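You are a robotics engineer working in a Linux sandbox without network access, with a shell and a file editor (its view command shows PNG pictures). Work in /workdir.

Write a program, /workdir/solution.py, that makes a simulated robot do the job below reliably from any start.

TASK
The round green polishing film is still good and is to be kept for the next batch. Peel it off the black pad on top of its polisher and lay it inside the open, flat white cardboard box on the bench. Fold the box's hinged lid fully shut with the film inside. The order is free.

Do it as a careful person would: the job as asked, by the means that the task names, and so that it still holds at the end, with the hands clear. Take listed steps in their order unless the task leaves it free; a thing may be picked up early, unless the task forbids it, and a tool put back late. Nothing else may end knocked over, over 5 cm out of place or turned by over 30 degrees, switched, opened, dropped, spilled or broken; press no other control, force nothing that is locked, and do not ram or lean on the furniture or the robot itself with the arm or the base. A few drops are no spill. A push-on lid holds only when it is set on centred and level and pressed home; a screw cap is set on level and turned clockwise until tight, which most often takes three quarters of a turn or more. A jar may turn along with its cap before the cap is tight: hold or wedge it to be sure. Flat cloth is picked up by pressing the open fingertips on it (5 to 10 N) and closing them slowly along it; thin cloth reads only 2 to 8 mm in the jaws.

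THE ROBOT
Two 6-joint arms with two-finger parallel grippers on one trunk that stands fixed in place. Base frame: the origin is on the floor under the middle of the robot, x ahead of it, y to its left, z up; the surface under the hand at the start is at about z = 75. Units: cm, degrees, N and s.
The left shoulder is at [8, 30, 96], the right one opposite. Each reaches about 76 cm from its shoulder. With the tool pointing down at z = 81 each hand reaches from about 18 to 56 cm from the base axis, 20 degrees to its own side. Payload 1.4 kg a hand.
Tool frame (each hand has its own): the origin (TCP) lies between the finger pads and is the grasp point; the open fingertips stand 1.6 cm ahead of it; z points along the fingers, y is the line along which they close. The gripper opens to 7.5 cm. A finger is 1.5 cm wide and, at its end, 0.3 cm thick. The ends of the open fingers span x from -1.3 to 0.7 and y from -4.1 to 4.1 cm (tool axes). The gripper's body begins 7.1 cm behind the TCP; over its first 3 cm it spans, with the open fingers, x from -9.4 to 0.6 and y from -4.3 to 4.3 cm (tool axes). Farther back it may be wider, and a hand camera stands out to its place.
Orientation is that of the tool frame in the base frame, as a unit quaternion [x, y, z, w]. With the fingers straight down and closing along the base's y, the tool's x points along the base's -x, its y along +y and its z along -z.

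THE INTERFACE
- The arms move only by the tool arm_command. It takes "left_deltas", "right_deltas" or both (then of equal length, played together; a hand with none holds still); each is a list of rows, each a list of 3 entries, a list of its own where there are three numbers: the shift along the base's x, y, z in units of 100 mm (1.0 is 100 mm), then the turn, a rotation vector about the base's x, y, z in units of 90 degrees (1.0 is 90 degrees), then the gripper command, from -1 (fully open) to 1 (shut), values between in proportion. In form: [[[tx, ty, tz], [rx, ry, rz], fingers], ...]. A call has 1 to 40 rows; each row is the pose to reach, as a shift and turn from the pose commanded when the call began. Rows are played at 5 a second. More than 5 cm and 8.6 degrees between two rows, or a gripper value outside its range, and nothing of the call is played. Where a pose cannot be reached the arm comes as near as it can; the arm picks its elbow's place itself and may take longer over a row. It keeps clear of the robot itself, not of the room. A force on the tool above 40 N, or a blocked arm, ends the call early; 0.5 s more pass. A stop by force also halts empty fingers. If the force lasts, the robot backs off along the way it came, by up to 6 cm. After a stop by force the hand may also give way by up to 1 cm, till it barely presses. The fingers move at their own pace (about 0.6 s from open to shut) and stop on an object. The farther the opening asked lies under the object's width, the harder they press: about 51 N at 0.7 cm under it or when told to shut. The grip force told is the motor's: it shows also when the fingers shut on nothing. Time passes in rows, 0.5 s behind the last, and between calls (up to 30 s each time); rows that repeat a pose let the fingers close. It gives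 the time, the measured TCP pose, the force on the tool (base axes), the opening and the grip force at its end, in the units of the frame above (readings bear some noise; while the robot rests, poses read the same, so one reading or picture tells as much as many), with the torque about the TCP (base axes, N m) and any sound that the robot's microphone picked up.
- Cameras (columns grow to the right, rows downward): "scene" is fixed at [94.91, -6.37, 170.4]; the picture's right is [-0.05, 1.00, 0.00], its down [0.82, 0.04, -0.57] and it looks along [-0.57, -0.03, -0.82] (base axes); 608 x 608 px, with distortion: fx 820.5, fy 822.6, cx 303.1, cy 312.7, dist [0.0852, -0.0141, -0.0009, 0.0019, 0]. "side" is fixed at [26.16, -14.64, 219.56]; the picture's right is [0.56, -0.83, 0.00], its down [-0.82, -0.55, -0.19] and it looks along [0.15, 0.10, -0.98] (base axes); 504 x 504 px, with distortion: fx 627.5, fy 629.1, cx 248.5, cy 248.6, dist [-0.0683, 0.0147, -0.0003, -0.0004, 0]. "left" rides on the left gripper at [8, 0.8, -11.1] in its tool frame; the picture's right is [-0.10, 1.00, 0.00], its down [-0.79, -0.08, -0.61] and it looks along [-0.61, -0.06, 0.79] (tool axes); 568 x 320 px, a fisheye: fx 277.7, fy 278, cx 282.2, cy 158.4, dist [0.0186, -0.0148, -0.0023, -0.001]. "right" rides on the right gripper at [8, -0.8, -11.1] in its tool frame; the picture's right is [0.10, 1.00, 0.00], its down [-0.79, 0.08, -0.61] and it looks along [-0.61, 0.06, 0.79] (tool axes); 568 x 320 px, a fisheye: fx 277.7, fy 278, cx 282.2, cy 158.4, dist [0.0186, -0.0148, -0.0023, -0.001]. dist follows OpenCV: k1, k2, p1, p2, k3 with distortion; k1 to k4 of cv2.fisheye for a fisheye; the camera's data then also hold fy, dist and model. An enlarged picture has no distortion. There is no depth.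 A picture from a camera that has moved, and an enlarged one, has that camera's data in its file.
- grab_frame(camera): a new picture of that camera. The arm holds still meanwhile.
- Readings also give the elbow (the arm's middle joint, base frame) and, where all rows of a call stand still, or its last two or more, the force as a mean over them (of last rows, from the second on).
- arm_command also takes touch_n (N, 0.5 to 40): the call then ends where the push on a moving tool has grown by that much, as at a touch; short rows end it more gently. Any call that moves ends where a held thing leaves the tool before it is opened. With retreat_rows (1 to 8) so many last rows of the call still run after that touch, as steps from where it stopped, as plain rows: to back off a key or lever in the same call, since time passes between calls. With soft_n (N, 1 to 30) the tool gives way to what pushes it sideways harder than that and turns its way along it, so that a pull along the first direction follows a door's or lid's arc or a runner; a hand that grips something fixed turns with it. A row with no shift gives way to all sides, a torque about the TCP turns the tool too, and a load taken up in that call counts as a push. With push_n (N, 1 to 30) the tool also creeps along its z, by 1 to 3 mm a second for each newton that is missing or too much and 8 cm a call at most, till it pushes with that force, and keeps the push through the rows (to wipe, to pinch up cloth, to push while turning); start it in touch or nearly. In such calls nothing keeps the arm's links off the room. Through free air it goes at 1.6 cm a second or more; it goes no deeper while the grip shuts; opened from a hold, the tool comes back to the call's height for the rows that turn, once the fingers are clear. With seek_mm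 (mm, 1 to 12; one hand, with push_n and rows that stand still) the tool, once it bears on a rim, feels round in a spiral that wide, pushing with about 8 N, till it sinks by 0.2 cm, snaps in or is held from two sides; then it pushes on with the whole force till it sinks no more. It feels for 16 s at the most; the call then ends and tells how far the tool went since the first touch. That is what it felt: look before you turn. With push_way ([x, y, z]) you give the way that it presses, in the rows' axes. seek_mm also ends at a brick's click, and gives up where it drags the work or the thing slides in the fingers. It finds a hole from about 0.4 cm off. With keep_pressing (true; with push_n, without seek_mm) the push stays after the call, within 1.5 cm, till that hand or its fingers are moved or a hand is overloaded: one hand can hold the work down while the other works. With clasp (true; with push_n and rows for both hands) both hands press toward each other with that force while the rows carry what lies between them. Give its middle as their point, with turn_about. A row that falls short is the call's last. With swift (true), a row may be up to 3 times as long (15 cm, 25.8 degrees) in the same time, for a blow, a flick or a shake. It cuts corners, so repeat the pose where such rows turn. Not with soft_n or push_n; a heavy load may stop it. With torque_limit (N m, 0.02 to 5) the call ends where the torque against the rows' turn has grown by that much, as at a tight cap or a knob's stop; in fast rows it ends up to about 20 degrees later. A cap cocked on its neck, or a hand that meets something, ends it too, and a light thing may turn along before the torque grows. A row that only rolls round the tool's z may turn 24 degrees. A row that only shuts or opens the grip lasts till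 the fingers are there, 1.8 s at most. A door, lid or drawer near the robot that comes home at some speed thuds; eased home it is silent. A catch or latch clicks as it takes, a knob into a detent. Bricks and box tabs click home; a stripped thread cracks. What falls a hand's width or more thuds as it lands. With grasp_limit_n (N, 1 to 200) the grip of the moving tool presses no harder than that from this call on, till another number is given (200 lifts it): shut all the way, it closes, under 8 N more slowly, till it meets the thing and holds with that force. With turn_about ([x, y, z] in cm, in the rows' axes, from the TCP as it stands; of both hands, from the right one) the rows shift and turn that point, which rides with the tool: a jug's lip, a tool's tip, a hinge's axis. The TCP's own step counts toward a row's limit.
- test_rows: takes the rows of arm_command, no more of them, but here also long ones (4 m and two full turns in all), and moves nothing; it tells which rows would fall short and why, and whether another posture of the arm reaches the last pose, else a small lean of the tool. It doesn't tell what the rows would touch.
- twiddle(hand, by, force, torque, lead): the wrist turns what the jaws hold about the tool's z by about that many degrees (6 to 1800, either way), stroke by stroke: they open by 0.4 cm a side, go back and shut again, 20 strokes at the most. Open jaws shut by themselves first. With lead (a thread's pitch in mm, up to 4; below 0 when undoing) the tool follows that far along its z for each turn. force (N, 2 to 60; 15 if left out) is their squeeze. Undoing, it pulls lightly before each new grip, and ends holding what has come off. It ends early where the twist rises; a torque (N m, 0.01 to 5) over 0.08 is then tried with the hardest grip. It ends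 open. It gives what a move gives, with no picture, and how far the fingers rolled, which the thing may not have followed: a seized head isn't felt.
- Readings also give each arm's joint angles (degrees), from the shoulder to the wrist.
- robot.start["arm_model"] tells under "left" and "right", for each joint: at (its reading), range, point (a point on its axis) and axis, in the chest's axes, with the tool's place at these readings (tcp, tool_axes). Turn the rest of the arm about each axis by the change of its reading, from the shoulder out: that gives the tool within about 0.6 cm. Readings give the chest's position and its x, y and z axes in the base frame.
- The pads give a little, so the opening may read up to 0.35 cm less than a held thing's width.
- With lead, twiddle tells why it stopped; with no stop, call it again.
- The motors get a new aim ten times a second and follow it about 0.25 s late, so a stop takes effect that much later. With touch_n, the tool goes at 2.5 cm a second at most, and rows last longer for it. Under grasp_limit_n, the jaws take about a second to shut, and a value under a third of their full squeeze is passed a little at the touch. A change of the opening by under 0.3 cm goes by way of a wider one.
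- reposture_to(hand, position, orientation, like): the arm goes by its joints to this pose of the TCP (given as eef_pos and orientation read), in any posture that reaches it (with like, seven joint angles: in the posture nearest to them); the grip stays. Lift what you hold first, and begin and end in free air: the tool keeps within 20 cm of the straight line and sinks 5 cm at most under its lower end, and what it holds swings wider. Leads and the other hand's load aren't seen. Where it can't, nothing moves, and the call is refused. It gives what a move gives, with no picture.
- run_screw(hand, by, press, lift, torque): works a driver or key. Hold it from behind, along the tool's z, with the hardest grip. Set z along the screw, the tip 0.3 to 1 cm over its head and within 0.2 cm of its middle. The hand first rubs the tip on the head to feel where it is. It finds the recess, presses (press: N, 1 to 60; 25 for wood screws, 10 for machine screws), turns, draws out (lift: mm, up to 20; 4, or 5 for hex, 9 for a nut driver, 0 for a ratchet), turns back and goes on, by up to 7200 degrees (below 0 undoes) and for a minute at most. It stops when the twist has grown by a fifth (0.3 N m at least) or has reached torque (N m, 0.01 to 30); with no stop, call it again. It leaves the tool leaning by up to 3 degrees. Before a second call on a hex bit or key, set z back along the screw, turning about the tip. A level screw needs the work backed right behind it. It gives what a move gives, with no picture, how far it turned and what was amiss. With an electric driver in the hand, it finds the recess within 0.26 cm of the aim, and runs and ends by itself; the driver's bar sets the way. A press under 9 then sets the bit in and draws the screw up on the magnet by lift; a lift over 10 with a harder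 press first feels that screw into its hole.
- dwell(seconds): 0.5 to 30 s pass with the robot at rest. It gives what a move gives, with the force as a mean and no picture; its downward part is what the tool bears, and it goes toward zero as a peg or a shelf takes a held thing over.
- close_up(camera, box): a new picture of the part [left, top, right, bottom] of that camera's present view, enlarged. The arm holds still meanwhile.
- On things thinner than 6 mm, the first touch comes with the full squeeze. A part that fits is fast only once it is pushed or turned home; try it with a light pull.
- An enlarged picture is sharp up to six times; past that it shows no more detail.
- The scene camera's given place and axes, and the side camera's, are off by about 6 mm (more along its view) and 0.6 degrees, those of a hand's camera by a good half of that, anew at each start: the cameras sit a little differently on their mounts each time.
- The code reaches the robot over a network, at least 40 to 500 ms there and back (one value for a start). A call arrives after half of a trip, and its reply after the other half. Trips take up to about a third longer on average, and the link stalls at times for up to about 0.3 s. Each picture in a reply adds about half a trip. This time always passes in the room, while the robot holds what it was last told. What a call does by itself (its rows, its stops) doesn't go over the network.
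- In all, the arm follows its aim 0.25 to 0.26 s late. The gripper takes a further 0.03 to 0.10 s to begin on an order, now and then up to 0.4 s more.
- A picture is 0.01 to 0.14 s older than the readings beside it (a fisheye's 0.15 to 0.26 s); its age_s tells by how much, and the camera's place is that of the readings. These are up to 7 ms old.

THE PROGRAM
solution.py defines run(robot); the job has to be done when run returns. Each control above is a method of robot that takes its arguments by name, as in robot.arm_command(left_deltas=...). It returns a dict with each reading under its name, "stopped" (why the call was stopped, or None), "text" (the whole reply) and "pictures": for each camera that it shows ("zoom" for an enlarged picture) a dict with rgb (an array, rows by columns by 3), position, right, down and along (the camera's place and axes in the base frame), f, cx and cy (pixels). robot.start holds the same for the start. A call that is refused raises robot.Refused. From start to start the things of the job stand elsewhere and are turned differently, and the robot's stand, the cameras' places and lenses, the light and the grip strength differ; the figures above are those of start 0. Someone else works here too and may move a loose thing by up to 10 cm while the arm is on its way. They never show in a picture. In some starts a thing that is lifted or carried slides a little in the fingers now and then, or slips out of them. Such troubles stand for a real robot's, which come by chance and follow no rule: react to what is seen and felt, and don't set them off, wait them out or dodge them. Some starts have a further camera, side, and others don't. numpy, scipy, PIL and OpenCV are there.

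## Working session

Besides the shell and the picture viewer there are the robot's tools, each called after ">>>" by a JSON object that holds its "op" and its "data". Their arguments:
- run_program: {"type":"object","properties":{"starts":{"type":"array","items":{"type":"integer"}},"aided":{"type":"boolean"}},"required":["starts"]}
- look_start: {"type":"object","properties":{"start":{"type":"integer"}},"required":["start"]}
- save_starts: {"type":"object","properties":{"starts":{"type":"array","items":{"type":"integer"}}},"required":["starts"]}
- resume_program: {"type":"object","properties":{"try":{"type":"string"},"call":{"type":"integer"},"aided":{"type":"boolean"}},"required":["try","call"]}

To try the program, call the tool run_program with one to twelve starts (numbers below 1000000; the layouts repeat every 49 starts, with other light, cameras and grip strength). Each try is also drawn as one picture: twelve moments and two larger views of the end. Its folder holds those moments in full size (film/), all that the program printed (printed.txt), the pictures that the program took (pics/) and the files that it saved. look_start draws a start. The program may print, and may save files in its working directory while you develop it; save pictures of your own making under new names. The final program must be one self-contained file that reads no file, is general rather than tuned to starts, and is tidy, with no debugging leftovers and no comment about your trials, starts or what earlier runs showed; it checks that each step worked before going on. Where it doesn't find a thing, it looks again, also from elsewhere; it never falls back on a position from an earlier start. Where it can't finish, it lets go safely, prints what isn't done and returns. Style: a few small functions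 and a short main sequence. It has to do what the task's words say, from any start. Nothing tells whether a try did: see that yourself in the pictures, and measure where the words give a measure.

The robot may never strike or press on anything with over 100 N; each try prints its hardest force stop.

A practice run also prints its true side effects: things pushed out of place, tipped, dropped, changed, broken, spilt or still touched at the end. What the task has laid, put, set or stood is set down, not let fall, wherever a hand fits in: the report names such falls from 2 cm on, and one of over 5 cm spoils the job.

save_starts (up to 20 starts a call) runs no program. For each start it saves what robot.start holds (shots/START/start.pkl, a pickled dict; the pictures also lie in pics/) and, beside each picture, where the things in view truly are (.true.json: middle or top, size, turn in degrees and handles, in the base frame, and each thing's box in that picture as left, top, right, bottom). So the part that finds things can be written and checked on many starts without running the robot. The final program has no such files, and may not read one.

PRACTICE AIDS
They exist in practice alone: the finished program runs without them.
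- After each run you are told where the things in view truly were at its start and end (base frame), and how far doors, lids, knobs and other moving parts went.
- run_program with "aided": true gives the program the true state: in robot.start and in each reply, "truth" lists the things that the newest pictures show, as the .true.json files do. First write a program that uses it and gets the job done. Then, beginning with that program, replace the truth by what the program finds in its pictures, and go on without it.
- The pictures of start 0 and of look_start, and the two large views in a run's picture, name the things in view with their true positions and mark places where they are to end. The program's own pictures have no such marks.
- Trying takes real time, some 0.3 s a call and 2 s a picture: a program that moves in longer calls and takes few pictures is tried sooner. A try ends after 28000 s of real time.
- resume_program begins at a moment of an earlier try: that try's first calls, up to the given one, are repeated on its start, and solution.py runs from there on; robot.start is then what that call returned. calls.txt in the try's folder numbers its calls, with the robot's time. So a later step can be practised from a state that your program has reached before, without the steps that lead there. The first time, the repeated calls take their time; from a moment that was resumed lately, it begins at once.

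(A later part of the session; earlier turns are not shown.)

>>> {"op": "run_program", "data": {"starts": [50,51,52,58,61,70,74,79,84,86,90,93], "aided": true}}

```text
start 50: the program ran to its end; ended at 207 s after 105 calls; force stops 0; side effects: none; picture: runs/031_start50/film.png
truly, at the start (base frame, cm): polishing film middle [66.8, 8.1, 101.9]; lapping film box middle [39.3, 0.6, 75.7], turned 174.0 degrees; film box lid middle [38.1, -10.4, 82.3], turned to 125.0 degrees (shut 0.0, open 125.0); bottle cap middle [51.3, 26.7, 90.2], turned -70.0 degrees; waste water tub middle [46.0, -23.5, 80.0], turned -90.0 degrees; water bottle middle [51.3, 26.7, 82.8], turned -70.0 degrees; mode key middle [51.1, 13.7, 87.0], slid to -0.0 (shut 0.0, open 0.1); masking tape roll middle [54.4, 37.3, 76.0], turned -60.0 degrees; up key middle [51.0, 11.5, 87.0], slid to -0.0 (shut 0.0, open 0.1); bottle cap middle [61.0, -35.5, 90.2], turned -70.0 degrees; mains switch middle [48.4, 48.4, 78.5], turned to 12.0 degrees (shut -12.0, open 12.0); water bottle middle [61.0, -35.5, 82.8], turned -70.0 degrees; start key middle [50.4, 51.2, 87.0], slid to -0.0 (shut 0.0, open 0.1); down key middle [51.0, 9.2, 87.0], slid to -0.0 (shut 0.0, open 0.1); clear key middle [50.4, 53.4, 87.0], slid to -0.0 (shut 0.0, open 0.1); front left clamp lever middle [56.4, 18.6, 104.3], turned to 0.0 degrees (shut 0.0, open 115.0)
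truly, at the end (base frame, cm): polishing film middle [39.8, 0.6, 75.5]; lapping film box middle [39.4, 0.8, 75.7], turned 173.0 degrees; film box lid middle [39.5, 0.9, 76.5], turned to -0.0 degrees (shut 0.0, open 125.0); front right clamp lever middle [56.9, -2.9, 104.3], turned to 0.0 degrees (shut 0.0, open 115.0); start key middle [50.9, 2.5, 87.0], slid to -0.0 (shut 0.0, open 0.1); clear key middle [50.9, 4.7, 87.0], slid to -0.0 (shut 0.0, open 0.1); jog key middle [51.0, 7.0, 87.0], slid to -0.0 (shut 0.0, open 0.1); down key middle [51.0, 9.2, 87.0], slid to -0.0 (shut 0.0, open 0.1); up key middle [51.0, 11.5, 87.0], slid to -0.0 (shut 0.0, open 0.1); mains switch middle [48.9, -0.2, 78.5], turned to 12.0 degrees (shut -12.0, open 12.0); rubber polishing pad middle [66.8, 8.1, 101.6], turned -90.0 degrees; platen middle [66.8, 8.1, 100.8], turned to -0.0 degrees (shut 0.0, open 360.0); mode key middle [51.1, 13.7, 87.0], slid to -0.0 (shut 0.0, open 0.1); front left clamp lever middle [56.4, 18.6, 104.3], turned to 0.0 degrees (shut 0.0, open 115.0); second fibre polisher middle [63.6, 7.8, 91.2], turned -91.0 degrees; waste water tub middle [46.0, -23.5, 80.0], turned -90.0 degrees
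truly, parts that move: film box lid turns from 0 (shut) to 125 (open) degrees: 125 at the start, -0 to 125 on the way, -0 at the end; mode key slides from 0 (shut) to 1 (open) mm: -0 at the start, -0 to -0 on the way, -0 at the end; up key slides from 0 (shut) to 1 (open) mm: -0 at the start, -0 to -0 on the way, -0 at the end; mains switch turns from -12 (shut) to 12 (open) degrees: 12 at the start, 12 to 12 on the way, 12 at the end; start key slides from 0 (shut) to 1 (open) mm: -0 at the start, -0 to -0 on the way, -0 at the end; down key slides from 0 (shut) to 1 (open) mm: -0 at the start, -0 to -0 on the way, -0 at the end; clear key slides from 0 (shut) to 1 (open) mm: -0 at the start, -0 to -0 on the way, -0 at the end; front left clamp lever turns from 0 (shut) to 115 (open) degrees: 0 at the start, 0 to 0 on the way, 0 at the end
Done: the film lies in the box and the lid is shut.

start 51: the program ran to its end; ended at 183 s after 89 calls; force stops 0; side effects: none; picture: runs/031_start51/film.png
truly, at the start (base frame, cm): polishing film middle [71.8, -6.9, 101.9]; lapping film box middle [41.7, -11.3, 75.7], turned 95.0 degrees; film box lid middle [30.7, -12.3, 82.3], turned to 125.0 degrees (shut 0.0, open 125.0); start key middle [55.4, 36.2, 87.0], slid to -0.0 (shut 0.0, open 0.1); waste water tub middle [51.0, -38.5, 80.0], turned -90.0 degrees; mains switch middle [53.4, 33.4, 78.5], turned to 12.0 degrees (shut -12.0, open 12.0); short-tailed cable coil middle [37.4, 42.3, 76.1], turned -90.0 degrees; mains switch middle [53.9, -15.2, 78.5], turned to 12.0 degrees (shut -12.0, open 12.0); mode key middle [55.4, 47.4, 87.0], slid to -0.0 (shut 0.0, open 0.1); start key middle [55.9, -12.5, 87.0], slid to -0.0 (shut 0.0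, open 0.1); masking tape roll middle [59.4, 22.3, 76.0], turned -60.0 degrees; bottle cap middle [56.3, 11.7, 90.2], turned -70.0 degrees; front right clamp lever middle [59.7, 32.4, 104.3], turned to 112.0 degrees (shut 0.0, open 115.0); clear key middle [55.9, -10.3, 87.0], slid to -0.0 (shut 0.0, open 0.1); water bottle middle [56.3, 11.7, 82.8], turned -70.0 degrees; cable tail middle [52.1, 50.4, 77.2]
truly, at the end (base frame, cm): polishing film middle [42.3, -11.6, 75.4]; lapping film box middle [42.0, -11.3, 75.7], turned 95.0 degrees; film box lid middle [42.1, -11.2, 76.5], turned to -0.0 degrees (shut 0.0, open 125.0); front right clamp lever middle [61.9, -17.9, 104.3], turned to 0.0 degrees (shut 0.0, open 115.0); start key middle [55.9, -12.5, 87.0], slid to -0.0 (shut 0.0, open 0.1); clear key middle [55.9, -10.3, 87.0], slid to -0.0 (shut 0.0, open 0.1); jog key middle [56.0, -8.0, 87.0], slid to -0.0 (shut 0.0, open 0.1); down key middle [56.0, -5.8, 87.0], slid to -0.0 (shut 0.0, open 0.1); up key middle [56.0, -3.5, 87.0], slid to -0.0 (shut 0.0, open 0.1); mode key middle [56.1, -1.3, 87.0], slid to -0.0 (shut 0.0, open 0.1); mains switch middle [53.9, -15.2, 78.5], turned to 12.0 degrees (shut -12.0, open 12.0); front left clamp lever middle [61.4, 3.6, 104.3], turned to 0.0 degrees (shut 0.0, open 115.0); platen crank middle [71.1, -7.2, 100.0], turned to 0.0 degrees (shut 0.0, open 360.0); rubber polishing pad middle [71.8, -6.9, 101.6], turned -90.0 degrees; platen middle [71.8, -6.9, 100.8], turned to -0.0 degrees (shut 0.0, open 360.0); second fibre polisher middle [68.6, -7.2, 91.2], turned -91.0 degrees
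truly, parts that move: film box lid turns from 0 (shut) to 125 (open) degrees: 125 at the start, -0 to 125 on the way, -0 at the end; start key slides from 0 (shut) to 1 (open) mm: -0 at the start, -0 to -0 on the way, -0 at the end; mains switch turns from -12 (shut) to 12 (open) degrees: 12 at the start, 12 to 12 on the way, 12 at the end; mains switch turns from -12 (shut) to 12 (open) degrees: 12 at the start, 12 to 12 on the way, 12 at the end; mode key slides from 0 (shut) to 1 (open) mm: -0 at the start, -0 to -0 on the way, -0 at the end; front right clamp lever turns from 0 (shut) to 115 (open) degrees: 112 at the start, 0 to 112 on the way, 0 at the end; clear key slides from 0 (shut) to 1 (open) mm: -0 at the start, -0 to -0 on the way, -0 at the end; jog key slides from 0 (shut) to 1 (open) mm: -0 at the start, -0 to -0 on the way, -0 at the end
Done: the film lies in the box and the lid is shut.

start 52: the program ran to its end; ended at 247 s after 109 calls; force stops 0; side effects: none; picture: runs/031_start52/film.png
truly, at the start (base frame, cm): polishing film middle [71.8, -6.9, 101.9]; lapping film box middle [43.1, 1.2, 75.7], turned 11.0 degrees; film box lid middle [41.1, 12.1, 82.3], turned to 125.0 degrees (shut 0.0, open 125.0); waste water tub middle [51.0, -38.5, 80.0], turned -90.0 degrees; mains switch middle [53.4, 33.4, 78.5], turned to 12.0 degrees (shut -12.0, open 12.0); short-tailed cable coil middle [37.4, 42.3, 76.1], turned -90.0 degrees; jog key middle [55.4, 40.6, 87.0], slid to -0.0 (shut 0.0, open 0.1); down key middle [55.4, 42.9, 87.0], slid to -0.0 (shut 0.0, open 0.1); up key middle [55.4, 45.1, 87.0], slid to -0.0 (shut 0.0, open 0.1); mains switch middle [53.9, -15.2, 78.5], turned to 12.0 degrees (shut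 -12.0, open 12.0); mode key middle [55.4, 47.4, 87.0], slid to -0.0 (shut 0.0, open 0.1); start key middle [55.9, -12.5, 87.0], slid to -0.0 (shut 0.0, open 0.1); masking tape roll middle [59.4, 22.3, 76.0], turned -60.0 degrees; bottle cap middle [56.3, 11.7, 90.2], turned -70.0 degrees; clear key middle [55.9, -10.3, 87.0], slid to -0.0 (shut 0.0, open 0.1); front right clamp lever middle [59.7, 32.4, 104.3], turned to 112.0 degrees (shut 0.0, open 115.0)
truly, at the end (base frame, cm): polishing film middle [43.3, 1.4, 75.4]; lapping film box middle [43.1, 1.2, 75.7], turned 11.0 degrees; film box lid middle [43.1, 1.1, 76.5], turned to -0.0 degrees (shut 0.0, open 125.0); bottle cap middle [56.3, 11.7, 90.2], turned -70.0 degrees; front left clamp lever middle [61.4, 3.6, 104.3], turned to 0.0 degrees (shut 0.0, open 115.0); mode key middle [56.1, -1.3, 87.0], slid to -0.0 (shut 0.0, open 0.1); up key middle [56.0, -3.5, 87.0], slid to -0.0 (shut 0.0, open 0.1); water bottle middle [56.3, 11.7, 82.8], turned -70.0 degrees; down key middle [56.0, -5.8, 87.0], slid to -0.0 (shut 0.0, open 0.1); front right clamp lever middle [59.7, 32.4, 104.3], turned to 112.0 degrees (shut 0.0, open 115.0); jog key middle [56.0, -8.0, 87.0], slid to -0.0 (shut 0.0, open 0.1); clear key middle [55.9, -10.3, 87.0], slid to -0.0 (shut 0.0, open 0.1); start key middle [55.9, -12.5, 87.0], slid to -0.0 (shut 0.0, open 0.1); rubber polishing pad middle [71.8, -6.9, 101.6], turned -90.0 degrees; platen middle [71.8, -6.9, 100.8], turned to -0.0 degrees (shut 0.0, open 360.0); front right clamp lever middle [61.9, -17.9, 104.3], turned to 0.0 degrees (shut 0.0, open 115.0)
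truly, parts that move: film box lid turns from 0 (shut) to 125 (open) degrees: 125 at the start, -0 to 125 on the way, -0 at the end; mains switch turns from -12 (shut) to 12 (open) degrees: 12 at the start, 12 to 12 on the way, 12 at the end; jog key slides from 0 (shut) to 1 (open) mm: -0 at the start, -0 to -0 on the way, -0 at the end; down key slides from 0 (shut) to 1 (open) mm: -0 at the start, -0 to -0 on the way, -0 at the end; up key slides from 0 (shut) to 1 (open) mm: -0 at the start, -0 to -0 on the way, -0 at the end; mains switch turns from -12 (shut) to 12 (open) degrees: 12 at the start, 12 to 12 on the way, 12 at the end; mode key slides from 0 (shut) to 1 (open) mm: -0 at the start, -0 to -0 on the way, -0 at the end; start key slides from 0 (shut) to 1 (open) mm: -0 at the start, -0 to -0 on the way, -0 at the end
Done: the film lies in the box and the lid is shut.

start 58: the program ran to its end; ended at 188 s after 91 calls; force stops 0; side effects: none; picture: runs/031_start58/film.png
truly, at the start (base frame, cm): polishing film middle [66.8, -11.9, 101.9]; lapping film box middle [37.6, -18.9, 75.7], turned 88.0 degrees; film box lid middle [26.5, -18.5, 82.3], turned to 125.0 degrees (shut 0.0, open 125.0); short-tailed cable coil middle [32.4, 37.3, 76.1], turned -90.0 degrees; mains switch middle [48.9, -20.2, 78.5], turned to 12.0 degrees (shut -12.0, open 12.0); start key middle [50.9, -17.5, 87.0], slid to -0.0 (shut 0.0, open 0.1); waste water tub middle [46.0, -43.5, 80.0], turned -90.0 degrees; clear key middle [50.9, -15.3, 87.0], slid to -0.0 (shut 0.0, open 0.1); start key middle [50.4, 31.2, 87.0], slid to -0.0 (shut 0.0, open 0.1); clear key middle [50.4, 33.4, 87.0], slid to -0.0 (shut 0.0, open 0.1); mains switch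 middle [48.4, 28.4, 78.5], turned to 12.0 degrees (shut -12.0, open 12.0); jog key middle [51.0, -13.0, 87.0], slid to -0.0 (shut 0.0, open 0.1); jog key middle [50.4, 35.6, 87.0], slid to -0.0 (shut 0.0, open 0.1); down key middle [50.4, 37.9, 87.0], slid to -0.0 (shut 0.0, open 0.1); up key middle [50.4, 40.1, 87.0], slid to -0.0 (shut 0.0, open 0.1); down key middle [51.0, -10.8, 87.0], slid to -0.0 (shut 0.0, open 0.1)
truly, at the end (base frame, cm): polishing film middle [38.5, -19.0, 75.4]; lapping film box middle [38.3, -18.8, 75.7], turned 87.0 degrees; film box lid middle [38.4, -18.8, 76.5], turned to -0.0 degrees (shut 0.0, open 125.0); front right clamp lever middle [56.9, -22.9, 104.3], turned to 0.0 degrees (shut 0.0, open 115.0); start key middle [50.9, -17.5, 87.0], slid to -0.0 (shut 0.0, open 0.1); clear key middle [50.9, -15.3, 87.0], slid to -0.0 (shut 0.0, open 0.1); jog key middle [51.0, -13.0, 87.0], slid to -0.0 (shut 0.0, open 0.1); down key middle [51.0, -10.8, 87.0], slid to -0.0 (shut 0.0, open 0.1); up key middle [51.0, -8.5, 87.0], slid to -0.0 (shut 0.0, open 0.1); mains switch middle [48.9, -20.2, 78.5], turned to 12.0 degrees (shut -12.0, open 12.0); mode key middle [51.1, -6.3, 87.0], slid to -0.0 (shut 0.0, open 0.1); platen crank middle [66.1, -12.2, 100.0], turned to 0.0 degrees (shut 0.0, open 360.0); waste water tub middle [46.0, -43.5, 80.0], turned -90.0 degrees; rubber polishing pad middle [66.8, -11.9, 101.6], turned -90.0 degrees; platen middle [66.8, -11.9, 100.8], turned to -0.0 degrees (shut 0.0, open 360.0); front left clamp lever middle [56.4, -1.4, 104.3], turned to 0.0 degrees (shut 0.0, open 115.0)
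truly, parts that move: film box lid turns from 0 (shut) to 125 (open) degrees: 125 at the start, -0 to 125 on the way, -0 at the end; mains switch turns from -12 (shut) to 12 (open) degrees: 12 at the start, 12 to 12 on the way, 12 at the end; start key slides from 0 (shut) to 1 (open) mm: -0 at the start, -0 to -0 on the way, -0 at the end; clear key slides from 0 (shut) to 1 (open) mm: -0 at the start, -0 to -0 on the way, -0 at the end; mains switch turns from -12 (shut) to 12 (open) degrees: 12 at the start, 12 to 12 on the way, 12 at the end; jog key slides from 0 (shut) to 1 (open) mm: -0 at the start, -0 to -0 on the way, -0 at the end; down key slides from 0 (shut) to 1 (open) mm: -0 at the start, -0 to -0 on the way, -0 at the end; up key slides from 0 (shut) to 1 (open) mm: -0 at the start, -0 to -0 on the way, -0 at the end
Done: the film lies in the box and the lid is shut.

start 61: the program ran to its end; ended at 199 s after 91 calls; force stops 0; side effects: none; picture: runs/031_start61/film.png
truly, at the start (base frame, cm): polishing film middle [71.8, -6.9, 101.9]; lapping film box middle [44.7, -10.5, 75.7], turned 85.0 degrees; film box lid middle [33.7, -9.5, 82.3], turned to 125.0 degrees (shut 0.0, open 125.0); start key middle [55.4, 36.2, 87.0], slid to -0.0 (shut 0.0, open 0.1); waste water tub middle [51.0, -38.5, 80.0], turned -90.0 degrees; mains switch middle [53.4, 33.4, 78.5], turned to 12.0 degrees (shut -12.0, open 12.0); short-tailed cable coil middle [37.4, 42.3, 76.1], turned -90.0 degrees; mains switch middle [53.9, -15.2, 78.5], turned to 12.0 degrees (shut -12.0, open 12.0); mode key middle [55.4, 47.4, 87.0], slid to -0.0 (shut 0.0, open 0.1); start key middle [55.9, -12.5, 87.0], slid to -0.0 (shut 0.0, open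 0.1); masking tape roll middle [59.4, 22.3, 76.0], turned -60.0 degrees; bottle cap middle [56.3, 11.7, 90.2], turned -70.0 degrees; front right clamp lever middle [59.7, 32.4, 104.3], turned to 112.0 degrees (shut 0.0, open 115.0); water bottle middle [56.3, 11.7, 82.8], turned -70.0 degrees; clear key middle [55.9, -10.3, 87.0], slid to -0.0 (shut 0.0, open 0.1); cable tail middle [52.1, 50.4, 77.2]
truly, at the end (base frame, cm): polishing film middle [45.2, -10.8, 75.4]; lapping film box middle [44.9, -10.5, 75.7], turned 85.0 degrees; film box lid middle [45.0, -10.5, 76.5], turned to -0.0 degrees (shut 0.0, open 125.0); front right clamp lever middle [61.9, -17.9, 104.3], turned to 0.0 degrees (shut 0.0, open 115.0); start key middle [55.9, -12.5, 87.0], slid to -0.0 (shut 0.0, open 0.1); clear key middle [55.9, -10.3, 87.0], slid to -0.0 (shut 0.0, open 0.1); jog key middle [56.0, -8.0, 87.0], slid to -0.0 (shut 0.0, open 0.1); down key middle [56.0, -5.8, 87.0], slid to -0.0 (shut 0.0, open 0.1); up key middle [56.0, -3.5, 87.0], slid to -0.0 (shut 0.0, open 0.1); mode key middle [56.1, -1.3, 87.0], slid to -0.0 (shut 0.0, open 0.1); platen crank middle [71.1, -7.2, 100.0], turned to 0.0 degrees (shut 0.0, open 360.0); front left clamp lever middle [61.4, 3.6, 104.3], turned to 0.0 degrees (shut 0.0, open 115.0); rubber polishing pad middle [71.8, -6.9, 101.6], turned -90.0 degrees; platen middle [71.8, -6.9, 100.8], turned to -0.0 degrees (shut 0.0, open 360.0); mains switch middle [53.9, -15.2, 78.5], turned to 12.0 degrees (shut -12.0, open 12.0); second fibre polisher middle [68.6, -7.2, 91.2], turned -91.0 degrees
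truly, parts that move: film box lid turns from 0 (shut) to 125 (open) degrees: 125 at the start, -0 to 125 on the way, -0 at the end; start key slides from 0 (shut) to 1 (open) mm: -0 at the start, -0 to -0 on the way, -0 at the end; mains switch turns from -12 (shut) to 12 (open) degrees: 12 at the start, 12 to 12 on the way, 12 at the end; mains switch turns from -12 (shut) to 12 (open) degrees: 12 at the start, 12 to 12 on the way, 12 at the end; mode key slides from 0 (shut) to 1 (open) mm: -0 at the start, -0 to -0 on the way, -0 at the end; front right clamp lever turns from 0 (shut) to 115 (open) degrees: 112 at the start, 0 to 112 on the way, 0 at the end; clear key slides from 0 (shut) to 1 (open) mm: -0 at the start, -0 to -0 on the way, -0 at the end; jog key slides from 0 (shut) to 1 (open) mm: -0 at the start, -0 to -0 on the way, -0 at the end
Done: the film lies in the box and the lid is shut.

start 70: the program ran to its end; ended at 233 s after 111 calls; force stops 0; side effects: none; picture: runs/031_start70/film.png
truly, at the start (base frame, cm): polishing film middle [66.8, -1.9, 101.9]; lapping film box middle [37.7, 8.1, 75.7], turned 7.0 degrees; film box lid middle [36.3, 19.1, 82.3], turned to 125.0 degrees (shut 0.0, open 125.0); waste water tub middle [46.0, -33.5, 80.0], turned -90.0 degrees; mains switch middle [48.4, 38.4, 78.5], turned to 12.0 degrees (shut -12.0, open 12.0); clear key middle [50.4, 43.4, 87.0], slid to -0.0 (shut 0.0, open 0.1); bottle cap middle [51.3, 16.7, 90.2], turned -70.0 degrees; water bottle middle [51.3, 16.7, 82.8], turned -70.0 degrees; jog key middle [50.4, 45.6, 87.0], slid to -0.0 (shut 0.0, open 0.1); masking tape roll middle [54.4, 27.3, 76.0], turned -60.0 degrees; down key middle [50.4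, 47.9, 87.0], slid to -0.0 (shut 0.0, open 0.1); short-tailed cable coil middle [32.4, 47.3, 76.1], turned -90.0 degrees; up key middle [50.4, 50.1, 87.0], slid to -0.0 (shut 0.0, open 0.1); front right clamp lever middle [54.7, 37.4, 104.3], turned to 112.0 degrees (shut 0.0, open 115.0); mains switch middle [48.9, -10.2, 78.5], turned to 12.0 degrees (shut -12.0, open 12.0); mode key middle [50.4, 52.4, 87.0], slid to -0.0 (shut 0.0, open 0.1)
truly, at the end (base frame, cm): polishing film middle [38.4, 7.5, 75.4]; lapping film box middle [38.1, 7.5, 75.7], turned 7.0 degrees; film box lid middle [38.1, 7.4, 76.5], turned to -0.0 degrees (shut 0.0, open 125.0); front left clamp lever middle [56.4, 8.6, 104.3], turned to 0.0 degrees (shut 0.0, open 115.0); bottle cap middle [51.3, 16.7, 90.2], turned -70.0 degrees; mode key middle [51.1, 3.7, 87.0], slid to -0.0 (shut 0.0, open 0.1); up key middle [51.0, 1.5, 87.0], slid to -0.0 (shut 0.0, open 0.1); down key middle [51.0, -0.8, 87.0], slid to -0.0 (shut 0.0, open 0.1); water bottle middle [51.3, 16.7, 82.8], turned -70.0 degrees; jog key middle [51.0, -3.0, 87.0], slid to -0.0 (shut 0.0, open 0.1); front right clamp lever middle [54.7, 37.4, 104.3], turned to 112.0 degrees (shut 0.0, open 115.0); clear key middle [50.9, -5.3, 87.0], slid to -0.0 (shut 0.0, open 0.1); start key middle [50.9, -7.5, 87.0], slid to -0.0 (shut 0.0, open 0.1); rubber polishing pad middle [66.8, -1.9, 101.6], turned -90.0 degrees; platen middle [66.8, -1.9, 100.8], turned to -0.0 degrees (shut 0.0, open 360.0); front right clamp lever middle [56.9, -12.9, 104.3], turned to 0.0 degrees (shut 0.0, open 115.0)
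truly, parts that move: film box lid turns from 0 (shut) to 125 (open) degrees: 125 at the start, -0 to 125 on the way, -0 at the end; mains switch turns from -12 (shut) to 12 (open) degrees: 12 at the start, 12 to 12 on the way, 12 at the end; clear key slides from 0 (shut) to 1 (open) mm: -0 at the start, -0 to -0 on the way, -0 at the end; jog key slides from 0 (shut) to 1 (open) mm: -0 at the start, -0 to -0 on the way, -0 at the end; down key slides from 0 (shut) to 1 (open) mm: -0 at the start, -0 to -0 on the way, -0 at the end; up key slides from 0 (shut) to 1 (open) mm: -0 at the start, -0 to -0 on the way, -0 at the end; front right clamp lever turns from 0 (shut) to 115 (open) degrees: 112 at the start, 0 to 112 on the way, 0 at the end; mains switch turns from -12 (shut) to 12 (open) degrees: 12 at the start, 12 to 12 on the way, 12 at the end
Done: the film lies in the box and the lid is shut.

start 74: the program ran to its end; ended at 231 s after 99 calls; force stops 0; side effects: none; picture: runs/031_start74/film.png
truly, at the start (base frame, cm): polishing film middle [71.8, -6.9, 101.9]; lapping film box middle [44.3, -2.2, 75.7], turned -6.0 degrees; film box lid middle [45.5, 8.8, 82.3], turned to 125.0 degrees (shut 0.0, open 125.0); start key middle [55.4, 36.2, 87.0], slid to -0.0 (shut 0.0, open 0.1); mains switch middle [53.4, 33.4, 78.5], turned to 12.0 degrees (shut -12.0, open 12.0); waste water tub middle [51.0, -38.5, 80.0], turned -90.0 degrees; short-tailed cable coil middle [37.4, 42.3, 76.1], turned -90.0 degrees; clear key middle [55.4, 38.4, 87.0], slid to -0.0 (shut 0.0, open 0.1); up key middle [55.4, 45.1, 87.0], slid to -0.0 (shut 0.0, open 0.1); mains switch middle [53.9, -15.2, 78.5], turned to 12.0 degrees (shut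 -12.0, open 12.0); mode key middle [55.4, 47.4, 87.0], slid to -0.0 (shut 0.0, open 0.1); start key middle [55.9, -12.5, 87.0], slid to -0.0 (shut 0.0, open 0.1); masking tape roll middle [59.4, 22.3, 76.0], turned -60.0 degrees; bottle cap middle [56.3, 11.7, 90.2], turned -70.0 degrees; clear key middle [55.9, -10.3, 87.0], slid to -0.0 (shut 0.0, open 0.1); front right clamp lever middle [59.7, 32.4, 104.3], turned to 112.0 degrees (shut 0.0, open 115.0)
truly, at the end (base frame, cm): polishing film middle [44.8, -2.4, 75.4]; lapping film box middle [44.5, -2.5, 75.7], turned -6.0 degrees; film box lid middle [44.5, -2.6, 76.5], turned to -0.0 degrees (shut 0.0, open 125.0); front left clamp lever middle [61.4, 3.6, 104.3], turned to 0.0 degrees (shut 0.0, open 115.0); bottle cap middle [56.3, 11.7, 90.2], turned -70.0 degrees; mode key middle [56.1, -1.3, 87.0], slid to -0.0 (shut 0.0, open 0.1); up key middle [56.0, -3.5, 87.0], slid to -0.0 (shut 0.0, open 0.1); down key middle [56.0, -5.8, 87.0], slid to -0.0 (shut 0.0, open 0.1); jog key middle [56.0, -8.0, 87.0], slid to -0.0 (shut 0.0, open 0.1); water bottle middle [56.3, 11.7, 82.8], turned -70.0 degrees; clear key middle [55.9, -10.3, 87.0], slid to -0.0 (shut 0.0, open 0.1); start key middle [55.9, -12.5, 87.0], slid to -0.0 (shut 0.0, open 0.1); front right clamp lever middle [59.7, 32.4, 104.3], turned to 112.0 degrees (shut 0.0, open 115.0); rubber polishing pad middle [71.8, -6.9, 101.6], turned -90.0 degrees; platen middle [71.8, -6.9, 100.8], turned to -0.0 degrees (shut 0.0, open 360.0); front right clamp lever middle [61.9, -17.9, 104.3], turned to 0.0 degrees (shut 0.0, open 115.0)
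truly, parts that move: film box lid turns from 0 (shut) to 125 (open) degrees: 125 at the start, -0 to 125 on the way, -0 at the end; start key slides from 0 (shut) to 1 (open) mm: -0 at the start, -0 to -0 on the way, -0 at the end; mains switch turns from -12 (shut) to 12 (open) degrees: 12 at the start, 12 to 12 on the way, 12 at the end; clear key slides from 0 (shut) to 1 (open) mm: -0 at the start, -0 to -0 on the way, -0 at the end; up key slides from 0 (shut) to 1 (open) mm: -0 at the start, -0 to -0 on the way, -0 at the end; mains switch turns from -12 (shut) to 12 (open) degrees: 12 at the start, 12 to 12 on the way, 12 at the end; mode key slides from 0 (shut) to 1 (open) mm: -0 at the start, -0 to -0 on the way, -0 at the end; front right clamp lever turns from 0 (shut) to 115 (open) degrees: 112 at the start, 0 to 112 on the way, 0 at the end
Done: the film lies in the box and the lid is shut.

start 79: the program ran to its end; ended at 233 s after 113 calls; force stops 0; side effects: none; picture: runs/031_start79/film.png
truly, at the start (base frame, cm): polishing film middle [71.8, -1.9, 101.9]; lapping film box middle [40.5, 5.6, 75.7], turned -178.0 degrees; film box lid middle [40.8, -5.5, 82.3], turned to 125.0 degrees (shut 0.0, open 125.0); waste water tub middle [51.0, -33.5, 80.0], turned -90.0 degrees; mains switch middle [53.4, 38.4, 78.5], turned to 12.0 degrees (shut -12.0, open 12.0); start key middle [55.4, 41.2, 87.0], slid to -0.0 (shut 0.0, open 0.1); clear key middle [55.4, 43.4, 87.0], slid to -0.0 (shut 0.0, open 0.1); bottle cap middle [56.3, 16.7, 90.2], turned -70.0 degrees; short-tailed cable coil middle [37.4, 47.3, 76.1], turned -90.0 degrees; jog key middle [55.4, 45.6, 87.0], slid to -0.0 (shut 0.0, open 0.1); water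 bottle middle [56.3, 16.7, 82.8], turned -70.0 degrees; masking tape roll middle [59.4, 27.3, 76.0], turned -60.0 degrees; down key middle [55.4, 47.9, 87.0], slid to -0.0 (shut 0.0, open 0.1); up key middle [55.4, 50.1, 87.0], slid to -0.0 (shut 0.0, open 0.1); mains switch middle [53.9, -10.2, 78.5], turned to 12.0 degrees (shut -12.0, open 12.0); front right clamp lever middle [59.7, 37.4, 104.3], turned to 112.0 degrees (shut 0.0, open 115.0)
truly, at the end (base frame, cm): polishing film middle [40.6, 5.8, 75.4]; lapping film box middle [40.5, 5.6, 75.7], turned -179.0 degrees; film box lid middle [40.5, 5.7, 76.5], turned to -0.0 degrees (shut 0.0, open 125.0); front right clamp lever middle [61.9, -12.9, 104.3], turned to 0.0 degrees (shut 0.0, open 115.0); clear key middle [55.9, -5.3, 87.0], slid to -0.0 (shut 0.0, open 0.1); jog key middle [56.0, -3.0, 87.0], slid to -0.0 (shut 0.0, open 0.1); start key middle [55.9, -7.5, 87.0], slid to -0.0 (shut 0.0, open 0.1); down key middle [56.0, -0.8, 87.0], slid to -0.0 (shut 0.0, open 0.1); up key middle [56.0, 1.5, 87.0], slid to -0.0 (shut 0.0, open 0.1); front left clamp lever middle [61.4, 8.6, 104.3], turned to 0.0 degrees (shut 0.0, open 115.0); mode key middle [56.1, 3.7, 87.0], slid to -0.0 (shut 0.0, open 0.1); mains switch middle [53.9, -10.2, 78.5], turned to 12.0 degrees (shut -12.0, open 12.0); platen crank middle [71.1, -2.2, 100.0], turned to 0.0 degrees (shut 0.0, open 360.0); bottle cap middle [56.3, 16.7, 90.2], turned -70.0 degrees; rubber polishing pad middle [71.8, -2.0, 101.6], turned -90.0 degrees; platen middle [71.8, -1.9, 100.8], turned to -0.0 degrees (shut 0.0, open 360.0)
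truly, parts that move: film box lid turns from 0 (shut) to 125 (open) degrees: 125 at the start, -0 to 125 on the way, -0 at the end; mains switch turns from -12 (shut) to 12 (open) degrees: 12 at the start, 12 to 12 on the way, 12 at the end; start key slides from 0 (shut) to 1 (open) mm: -0 at the start, -0 to -0 on the way, -0 at the end; clear key slides from 0 (shut) to 1 (open) mm: -0 at the start, -0 to -0 on the way, -0 at the end; jog key slides from 0 (shut) to 1 (open) mm: -0 at the start, -0 to -0 on the way, -0 at the end; down key slides from 0 (shut) to 1 (open) mm: -0 at the start, -0 to -0 on the way, -0 at the end; up key slides from 0 (shut) to 1 (open) mm: -0 at the start, -0 to -0 on the way, -0 at the end; mains switch turns from -12 (shut) to 12 (open) degrees: 12 at the start, 12 to 12 on the way, 12 at the end
Done: the film lies in the box and the lid is shut.

start 84: the program ran to its end; ended at 238 s after 102 calls; force stops 0; side effects: none; picture: runs/031_start84/film.png
truly, at the start (base frame, cm): polishing film middle [66.8, -11.9, 101.9]; lapping film box middle [37.6, -2.9, 75.7], turned -12.0 degrees; film box lid middle [39.9, 7.9, 82.3], turned to 125.0 degrees (shut 0.0, open 125.0); short-tailed cable coil middle [32.4, 37.3, 76.1], turned -90.0 degrees; mains switch middle [48.9, -20.2, 78.5], turned to 12.0 degrees (shut -12.0, open 12.0); start key middle [50.9, -17.5, 87.0], slid to -0.0 (shut 0.0, open 0.1); waste water tub middle [46.0, -43.5, 80.0], turned -90.0 degrees; clear key middle [50.9, -15.3, 87.0], slid to -0.0 (shut 0.0, open 0.1); start key middle [50.4, 31.2, 87.0], slid to -0.0 (shut 0.0, open 0.1); mains switch middle [48.4, 28.4, 78.5], turned to 12.0 degrees (shut -12.0, open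 12.0); jog key middle [51.0, -13.0, 87.0], slid to -0.0 (shut 0.0, open 0.1); up key middle [50.4, 40.1, 87.0], slid to -0.0 (shut 0.0, open 0.1); down key middle [51.0, -10.8, 87.0], slid to -0.0 (shut 0.0, open 0.1); mode key middle [50.4, 42.4, 87.0], slid to -0.0 (shut 0.0, open 0.1); up key middle [51.0, -8.5, 87.0], slid to -0.0 (shut 0.0, open 0.1); front right clamp lever middle [56.9, -22.9, 104.3], turned to 0.0 degrees (shut 0.0, open 115.0)
truly, at the end (base frame, cm): polishing film middle [38.0, -3.1, 75.4]; lapping film box middle [37.6, -3.1, 75.7], turned -11.0 degrees; film box lid middle [37.6, -3.2, 76.5], turned to -0.0 degrees (shut 0.0, open 125.0); front left clamp lever middle [56.4, -1.4, 104.3], turned to 0.0 degrees (shut 0.0, open 115.0); bottle cap middle [51.3, 6.7, 90.2], turned -70.0 degrees; mode key middle [51.1, -6.3, 87.0], slid to -0.0 (shut 0.0, open 0.1); up key middle [51.0, -8.5, 87.0], slid to -0.0 (shut 0.0, open 0.1); water bottle middle [51.3, 6.7, 82.8], turned -70.0 degrees; down key middle [51.0, -10.8, 87.0], slid to -0.0 (shut 0.0, open 0.1); jog key middle [51.0, -13.0, 87.0], slid to -0.0 (shut 0.0, open 0.1); front right clamp lever middle [54.7, 27.4, 104.3], turned to 112.0 degrees (shut 0.0, open 115.0); clear key middle [50.9, -15.3, 87.0], slid to -0.0 (shut 0.0, open 0.1); start key middle [50.9, -17.5, 87.0], slid to -0.0 (shut 0.0, open 0.1); rubber polishing pad middle [66.8, -11.9, 101.6], turned -90.0 degrees; platen middle [66.8, -11.9, 100.8], turned to -0.0 degrees (shut 0.0, open 360.0); front right clamp lever middle [56.9, -22.9, 104.3], turned to 0.0 degrees (shut 0.0, open 115.0)
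truly, parts that move: film box lid turns from 0 (shut) to 125 (open) degrees: 125 at the start, -0 to 125 on the way, -0 at the end; mains switch turns from -12 (shut) to 12 (open) degrees: 12 at the start, 12 to 12 on the way, 12 at the end; start key slides from 0 (shut) to 1 (open) mm: -0 at the start, -0 to -0 on the way, -0 at the end; clear key slides from 0 (shut) to 1 (open) mm: -0 at the start, -0 to -0 on the way, -0 at the end; mains switch turns from -12 (shut) to 12 (open) degrees: 12 at the start, 12 to 12 on the way, 12 at the end; jog key slides from 0 (shut) to 1 (open) mm: -0 at the start, -0 to -0 on the way, -0 at the end; up key slides from 0 (shut) to 1 (open) mm: -0 at the start, -0 to -0 on the way, -0 at the end; down key slides from 0 (shut) to 1 (open) mm: -0 at the start, -0 to -0 on the way, -0 at the end
Done: the film lies in the box and the lid is shut.

start 86: the program ran to its end; ended at 269 s after 115 calls; force stops 0; side effects: none; picture: runs/031_start86/film.png
truly, at the start (base frame, cm): polishing film middle [71.8, 3.1, 101.9]; lapping film box middle [42.1, 8.2, 75.7], turned -171.0 degrees; film box lid middle [43.8, -2.7, 82.3], turned to 125.0 degrees (shut 0.0, open 125.0); waste water tub middle [51.0, -28.5, 80.0], turned -90.0 degrees; bottle cap middle [56.3, 21.7, 90.2], turned -70.0 degrees; water bottle middle [56.3, 21.7, 82.8], turned -70.0 degrees; start key middle [55.4, 46.2, 87.0], slid to -0.0 (shut 0.0, open 0.1); masking tape roll middle [59.4, 32.3, 76.0], turned -60.0 degrees; clear key middle [55.4, 48.4, 87.0], slid to -0.0 (shut 0.0, open 0.1); short-tailed cable coil middle [37.4, 52.3, 76.1], turned -90.0 degrees; jog key middle [55.4, 50.6, 87.0], slid to -0.0 (shut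 0.0, open 0.1); mode key middle [56.1, 8.7, 87.0], slid to -0.0 (shut 0.0, open 0.1); down key middle [55.4, 52.9, 87.0], slid to -0.0 (shut 0.0, open 0.1); front right clamp lever middle [59.7, 42.4, 104.3], turned to 112.0 degrees (shut 0.0, open 115.0); up key middle [56.0, 6.5, 87.0], slid to -0.0 (shut 0.0, open 0.1); bottle cap middle [66.0, -40.5, 90.2], turned -70.0 degrees
truly, at the end (base frame, cm): polishing film middle [42.2, 8.3, 75.4]; lapping film box middle [42.0, 8.3, 75.7], turned -172.0 degrees; film box lid middle [42.0, 8.4, 76.5], turned to -0.0 degrees (shut 0.0, open 125.0); front right clamp lever middle [61.9, -7.9, 104.3], turned to 0.0 degrees (shut 0.0, open 115.0); start key middle [55.9, -2.5, 87.0], slid to -0.0 (shut 0.0, open 0.1); clear key middle [55.9, -0.3, 87.0], slid to -0.0 (shut 0.0, open 0.1); jog key middle [56.0, 2.0, 87.0], slid to -0.0 (shut 0.0, open 0.1); down key middle [56.0, 4.2, 87.0], slid to -0.0 (shut 0.0, open 0.1); up key middle [56.0, 6.5, 87.0], slid to -0.0 (shut 0.0, open 0.1); mode key middle [56.1, 8.7, 87.0], slid to -0.0 (shut 0.0, open 0.1); front left clamp lever middle [61.4, 13.6, 104.3], turned to 0.0 degrees (shut 0.0, open 115.0); mains switch middle [53.9, -5.2, 78.5], turned to 12.0 degrees (shut -12.0, open 12.0); platen crank middle [71.1, 2.8, 100.0], turned to 0.0 degrees (shut 0.0, open 360.0); rubber polishing pad middle [71.8, 3.1, 101.6], turned -90.0 degrees; platen middle [71.8, 3.1, 100.8], turned to -0.0 degrees (shut 0.0, open 360.0); bottle cap middle [56.3, 21.7, 90.2], turned -70.0 degrees
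truly, parts that move: film box lid turns from 0 (shut) to 125 (open) degrees: 125 at the start, -0 to 125 on the way, -0 at the end; start key slides from 0 (shut) to 1 (open) mm: -0 at the start, -0 to -0 on the way, -0 at the end; clear key slides from 0 (shut) to 1 (open) mm: -0 at the start, -0 to -0 on the way, -0 at the end; jog key slides from 0 (shut) to 1 (open) mm: -0 at the start, -0 to -0 on the way, -0 at the end; mode key slides from 0 (shut) to 1 (open) mm: -0 at the start, -0 to -0 on the way, -0 at the end; down key slides from 0 (shut) to 1 (open) mm: -0 at the start, -0 to -0 on the way, -0 at the end; front right clamp lever turns from 0 (shut) to 115 (open) degrees: 112 at the start, 0 to 112 on the way, 0 at the end; up key slides from 0 (shut) to 1 (open) mm: -0 at the start, -0 to -0 on the way, -0 at the end
Done: the film lies in the box and the lid is shut.

start 90: the program ran to its end; ended at 236 s after 100 calls; force stops 0; side effects: none; picture: runs/031_start90/film.png
truly, at the start (base frame, cm): polishing film middle [71.8, 3.1, 101.9]; lapping film box middle [41.8, 0.4, 75.7], turned -22.0 degrees; film box lid middle [46.0, 10.6, 82.3], turned to 125.0 degrees (shut 0.0, open 125.0); waste water tub middle [51.0, -28.5, 80.0], turned -90.0 degrees; bottle cap middle [56.3, 21.7, 90.2], turned -70.0 degrees; water bottle middle [56.3, 21.7, 82.8], turned -70.0 degrees; mains switch middle [53.4, 43.4, 78.5], turned to 12.0 degrees (shut -12.0, open 12.0); start key middle [55.4, 46.2, 87.0], slid to -0.0 (shut 0.0, open 0.1); masking tape roll middle [59.4, 32.3, 76.0], turned -60.0 degrees; clear key middle [55.4, 48.4, 87.0], slid to -0.0 (shut 0.0, open 0.1); short-tailed cable coil middle [37.4, 52.3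, 76.1], turned -90.0 degrees; jog key middle [55.4, 50.6, 87.0], slid to -0.0 (shut 0.0, open 0.1); mode key middle [56.1, 8.7, 87.0], slid to -0.0 (shut 0.0, open 0.1); down key middle [55.4, 52.9, 87.0], slid to -0.0 (shut 0.0, open 0.1); front right clamp lever middle [59.7, 42.4, 104.3], turned to 112.0 degrees (shut 0.0, open 115.0); bottle cap middle [66.0, -40.5, 90.2], turned -70.0 degrees
truly, at the end (base frame, cm): polishing film middle [42.2, 0.1, 75.4]; lapping film box middle [41.8, 0.2, 75.7], turned -21.0 degrees; film box lid middle [41.8, 0.1, 76.5], turned to -0.0 degrees (shut 0.0, open 125.0); front left clamp lever middle [61.4, 13.6, 104.3], turned to 0.0 degrees (shut 0.0, open 115.0); mode key middle [56.1, 8.7, 87.0], slid to -0.0 (shut 0.0, open 0.1); up key middle [56.0, 6.5, 87.0], slid to -0.0 (shut 0.0, open 0.1); down key middle [56.0, 4.2, 87.0], slid to -0.0 (shut 0.0, open 0.1); jog key middle [56.0, 2.0, 87.0], slid to -0.0 (shut 0.0, open 0.1); clear key middle [55.9, -0.3, 87.0], slid to -0.0 (shut 0.0, open 0.1); bottle cap middle [56.3, 21.7, 90.2], turned -70.0 degrees; start key middle [55.9, -2.5, 87.0], slid to -0.0 (shut 0.0, open 0.1); front right clamp lever middle [61.9, -7.9, 104.3], turned to 0.0 degrees (shut 0.0, open 115.0); rubber polishing pad middle [71.8, 3.1, 101.6], turned -90.0 degrees; platen middle [71.8, 3.1, 100.8], turned to -0.0 degrees (shut 0.0, open 360.0); water bottle middle [56.3, 21.7, 82.8], turned -70.0 degrees; second fibre polisher middle [68.6, 2.8, 91.2], turned -91.0 degrees
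truly, parts that move: film box lid turns from 0 (shut) to 125 (open) degrees: 125 at the start, -0 to 125 on the way, -0 at the end; mains switch turns from -12 (shut) to 12 (open) degrees: 12 at the start, 12 to 12 on the way, 12 at the end; start key slides from 0 (shut) to 1 (open) mm: -0 at the start, -0 to -0 on the way, -0 at the end; clear key slides from 0 (shut) to 1 (open) mm: -0 at the start, -0 to -0 on the way, -0 at the end; jog key slides from 0 (shut) to 1 (open) mm: -0 at the start, -0 to -0 on the way, -0 at the end; mode key slides from 0 (shut) to 1 (open) mm: -0 at the start, -0 to -0 on the way, -0 at the end; down key slides from 0 (shut) to 1 (open) mm: -0 at the start, -0 to -0 on the way, -0 at the end; front right clamp lever turns from 0 (shut) to 115 (open) degrees: 112 at the start, 0 to 112 on the way, 0 at the end
Done: the film lies in the box and the lid is shut.

start 93: the program ran to its end; ended at 220 s after 95 calls; force stops 0; side effects: none; picture: runs/031_start93/film.png
truly, at the start (base frame, cm): polishing film middle [71.8, -16.9, 101.9]; lapping film box middle [43.1, -23.3, 75.7], turned 73.0 degrees; film box lid middle [32.5, -20.1, 82.3], turned to 125.0 degrees (shut 0.0, open 125.0); short-tailed cable coil middle [37.4, 32.3, 76.1], turned -90.0 degrees; jog key middle [55.4, 30.6, 87.0], slid to -0.0 (shut 0.0, open 0.1); clear key middle [55.4, 28.4, 87.0], slid to -0.0 (shut 0.0, open 0.1); down key middle [55.4, 32.9, 87.0], slid to -0.0 (shut 0.0, open 0.1); start key middle [55.4, 26.2, 87.0], slid to -0.0 (shut 0.0, open 0.1); up key middle [55.4, 35.1, 87.0], slid to -0.0 (shut 0.0, open 0.1); mode key middle [55.4, 37.4, 87.0], slid to -0.0 (shut 0.0, open 0.1); mains switch middle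 [53.9, -25.2, 78.5], turned to 12.0 degrees (shut -12.0, open 12.0); start key middle [55.9, -22.5, 87.0], slid to -0.0 (shut 0.0, open 0.1); mains switch middle [53.4, 23.4, 78.5], turned to 12.0 degrees (shut -12.0, open 12.0); clear key middle [55.9, -20.3, 87.0], slid to -0.0 (shut 0.0, open 0.1); cable tail middle [52.1, 40.4, 77.2]; cable tail middle [47.1, 45.0, 77.2]
truly, at the end (base frame, cm): polishing film middle [44.0, -23.9, 75.5]; lapping film box middle [43.8, -23.4, 75.7], turned 73.0 degrees; film box lid middle [43.9, -23.4, 76.5], turned to -0.0 degrees (shut 0.0, open 125.0); front right clamp lever middle [61.9, -27.9, 104.3], turned to 0.0 degrees (shut 0.0, open 115.0); start key middle [55.9, -22.5, 87.0], slid to -0.0 (shut 0.0, open 0.1); clear key middle [55.9, -20.3, 87.0], slid to -0.0 (shut 0.0, open 0.1); jog key middle [56.0, -18.0, 87.0], slid to -0.0 (shut 0.0, open 0.1); down key middle [56.0, -15.8, 87.0], slid to -0.0 (shut 0.0, open 0.1); up key middle [56.0, -13.5, 87.0], slid to -0.0 (shut 0.0, open 0.1); mains switch middle [53.9, -25.2, 78.5], turned to 12.0 degrees (shut -12.0, open 12.0); mode key middle [56.1, -11.3, 87.0], slid to -0.0 (shut 0.0, open 0.1); platen crank middle [71.1, -17.2, 100.0], turned to 0.0 degrees (shut 0.0, open 360.0); waste water tub middle [51.0, -48.5, 80.0], turned -90.0 degrees; front left clamp lever middle [61.4, -6.4, 104.3], turned to 0.0 degrees (shut 0.0, open 115.0); rubber polishing pad middle [71.8, -16.9, 101.6], turned -90.0 degrees; platen middle [71.8, -16.9, 100.8], turned to -0.0 degrees (shut 0.0, open 360.0)
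truly, parts that move: film box lid turns from 0 (shut) to 125 (open) degrees: 125 at the start, -0 to 125 on the way, -0 at the end; jog key slides from 0 (shut) to 1 (open) mm: -0 at the start, -0 to -0 on the way, -0 at the end; clear key slides from 0 (shut) to 1 (open) mm: -0 at the start, -0 to -0 on the way, -0 at the end; down key slides from 0 (shut) to 1 (open) mm: -0 at the start, -0 to -0 on the way, -0 at the end; start key slides from 0 (shut) to 1 (open) mm: -0 at the start, -0 to -0 on the way, -0 at the end; up key slides from 0 (shut) to 1 (open) mm: -0 at the start, -0 to -0 on the way, -0 at the end; mode key slides from 0 (shut) to 1 (open) mm: -0 at the start, -0 to -0 on the way, -0 at the end; mains switch turns from -12 (shut) to 12 (open) degrees: 12 at the start, 12 to 12 on the way, 12 at the end
Done: the film lies in the box and the lid is shut.
```

```bash
python3 /workdir/dev/sum.py 031 | sed 's/Done: the film lies in the box and the lid is shut./OK/'
```

```text
031_start50 lr OK | sights 4 boxclear 0.58 8 off ['[0.21 0.38 0.  ]', '[0.17 0.33 0.  ]'] lid [('[-1.1 -1. ]', '0.75')] cl (1.9, 'peel_film') plans ['6.3/3.4/t66', '9.8/2.2/t72', '11.4/3.0/t30', '7.0/3.5/t25'] box [((39.3, 0.6), '174.0'), ((39.4, 0.8), '173.0')] film [39.8, 0.6, 75.5] top 76.0  lid -0.0 inbox [ 0.15  0.42 -0.2 ] 
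031_start51 r OK | sights 4 boxclear 0.57 8 off ['[-0.25  0.34  0.  ]', '[-0.26  0.29  0.  ]'] lid [('[0.6 0.5]', '0.77')] cl (1.1, 'peel_film') plans ['4.6/2.9/t72', '7.5/2.0/t72', '5.7/3.3/t10', '6.5/3.4/t25'] box [((41.7, -11.3), '95.0'), ((42.0, -11.3), '95.0')] film [42.3, -11.6, 75.4] top 75.7  lid -0.0 inbox [-0.27  0.32 -0.3 ] 
031_start52 rl OK | sights 4 boxclear 0.27 10 off ['[ 0.24 -0.32  0.  ]', '[ 0.19 -0.32  0.  ]'] lid [('[-0.  -0.6]', '0.79')] cl (1.6, 'peel_film') plans ['4.3/2.9/t72', '8.6/1.9/t72', '10.1/3.3/t30', '5.4/3.5/t25'] box [((43.1, 1.2), '11.0'), ((43.1, 1.2), '11.0')] film [43.3, 1.4, 75.4] top 75.4  lid -0.0 inbox [ 0.16 -0.23 -0.3 ] 
031_start58 r OK | sights 4 boxclear 0.54 8 off ['[-0.25  0.12  0.  ]', '[-0.27  0.09  0.  ]'] lid [('[-0.3 -1.5]', '0.61')] cl (1.8, 'fold_lid') plans ['6.0/3.4/t66', '8.0/2.0/t72', '6.1/3.2/t10', '4.1/3.3/t25'] box [((37.6, -18.9), '88.0'), ((38.3, -18.8), '87.0')] film [38.5, -19.0, 75.4] top 75.7  lid -0.0 inbox [-0.21  0.19 -0.3 ] 
031_start61 r OK | sights 4 boxclear 0.61 8 off ['[-0.26  0.31  0.  ]', '[-0.27  0.34  0.  ]'] lid [('[-1.4  0.7]', '0.71')] cl (1.5, 'peel_film') plans ['2.9/2.9/t72', '9.1/1.8/t72', '2.9/3.3/t10', '6.9/2.2/t25'] box [((44.7, -10.5), '85.0'), ((44.9, -10.5), '85.0')] film [45.2, -10.8, 75.4] top 75.7  lid -0.0 inbox [-0.33  0.27 -0.3 ] 
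031_start70 rl OK | sights 4 boxclear 0.24 10 off ['[-0.1  -0.35  0.  ]', '[-0.12 -0.34  0.  ]'] lid [('[-0.2  2. ]', '0.77')] cl (1.8, 'fold_lid') plans ['5.2/2.9/t72', '8.4/2.1/t72', '8.1/2.5/t40', '8.4/3.2/t35'] box [((37.7, 8.1), '7.0'), ((38.1, 7.5), '7.0')] film [38.4, 7.5, 75.4] top 75.6  lid -0.0 inbox [-0.04 -0.3  -0.3 ] 
031_start74 rl OK | sights 4 boxclear 0.56 8 off ['[ 0.17 -0.3   0.  ]', '[ 0.1 -0.3  0. ]'] lid [('[-0.2  1.9]', '0.76')] cl (1.5, 'peel_film') plans ['3.9/2.9/t72', '9.7/2.0/t72', '9.2/3.4/t30', '4.8/3.2/t35'] box [((44.3, -2.2), '-6.0'), ((44.5, -2.5), '-6.0')] film [44.8, -2.4, 75.4] top 75.6  lid -0.0 inbox [ 0.13 -0.29 -0.3 ] 
031_start79 r OK | sights 5 boxclear 0.3 10 off ['[-0.11  0.06  0.  ]', '[-0.15  0.05  0.  ]'] lid [('[-0.2 -2.4]', '0.73')] cl (1.7, 'peel_film') plans ['2.8/3.4/t72', '8.8/2.1/t72', '5.2/3.4/t30', '3.4/3.1/t25'] box [((40.5, 5.6), '-178.0'), ((40.5, 5.6), '-179.0')] film [40.6, 5.8, 75.4] top 75.4  lid -0.0 inbox [-0.2   0.11 -0.3 ] 
031_start84 rl OK | sights 4 boxclear 0.59 8 off ['[ 0.16 -0.35  0.  ]', '[ 0.08 -0.34  0.  ]'] lid [('[0.7 1.2]', '0.76')] cl (1.9, 'peel_film') plans ['6.5/3.4/t66', '8.9/2.2/t72', '10.7/3.3/t30', '7.0/3.5/t25'] box [((37.6, -2.9), '-12.0'), ((37.6, -3.1), '-11.0')] film [38.0, -3.1, 75.4] top 75.7  lid -0.0 inbox [ 0.08 -0.39 -0.3 ] 
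031_start86 lr OK | sights 5 boxclear 0.58 8 off ['[0.04 0.32 0.  ]', '[0.01 0.32 0.  ]'] lid [('[ 1.8 -0.8]', '0.75')] cl (1.6, 'peel_film') plans ['3.3/3.4/t72', '8.5/2.2/t72', '11.7/3.1/t30', '5.1/3.1/t25'] box [((42.1, 8.2), '-171.0'), ((42.0, 8.3), '-172.0')] film [42.2, 8.3, 75.4] top 75.5  lid -0.0 inbox [ 0.03  0.2  -0.3 ] 
031_start90 l OK | sights 5 boxclear 0.55 8 off ['[ 0.1  -0.37  0.  ]', '[ 0.07 -0.36  0.  ]'] lid [('[0.6 2. ]', '0.72')] cl (1.8, 'peel_film') plans ['3.1/3.4/t72', '8.8/2.2/t72', '10.5/3.2/t30', '8.7/3.1/t25'] box [((41.8, 0.4), '-22.0'), ((41.8, 0.2), '-21.0')] film [42.2, 0.1, 75.4] top 75.4  lid -0.0 inbox [ 0.05 -0.41 -0.3 ] 
031_start93 r OK | sights 4 boxclear 0.6 8 off ['[-0.3   0.36  0.  ]', '[-0.32  0.26  0.  ]'] lid [('[ 1.2 -0.3]', '0.75')] cl (1.9, 'fold_lid') plans ['3.8/3.4/t66', '2.8/2.1/t72', '4.5/3.3/t10', '5.1/3.0/t35'] box [((43.1, -23.3), '73.0'), ((43.8, -23.4), '73.0')] film [44.0, -23.9, 75.5] top 76.0  lid -0.0 inbox [-0.33  0.42 -0.2 ] 
```

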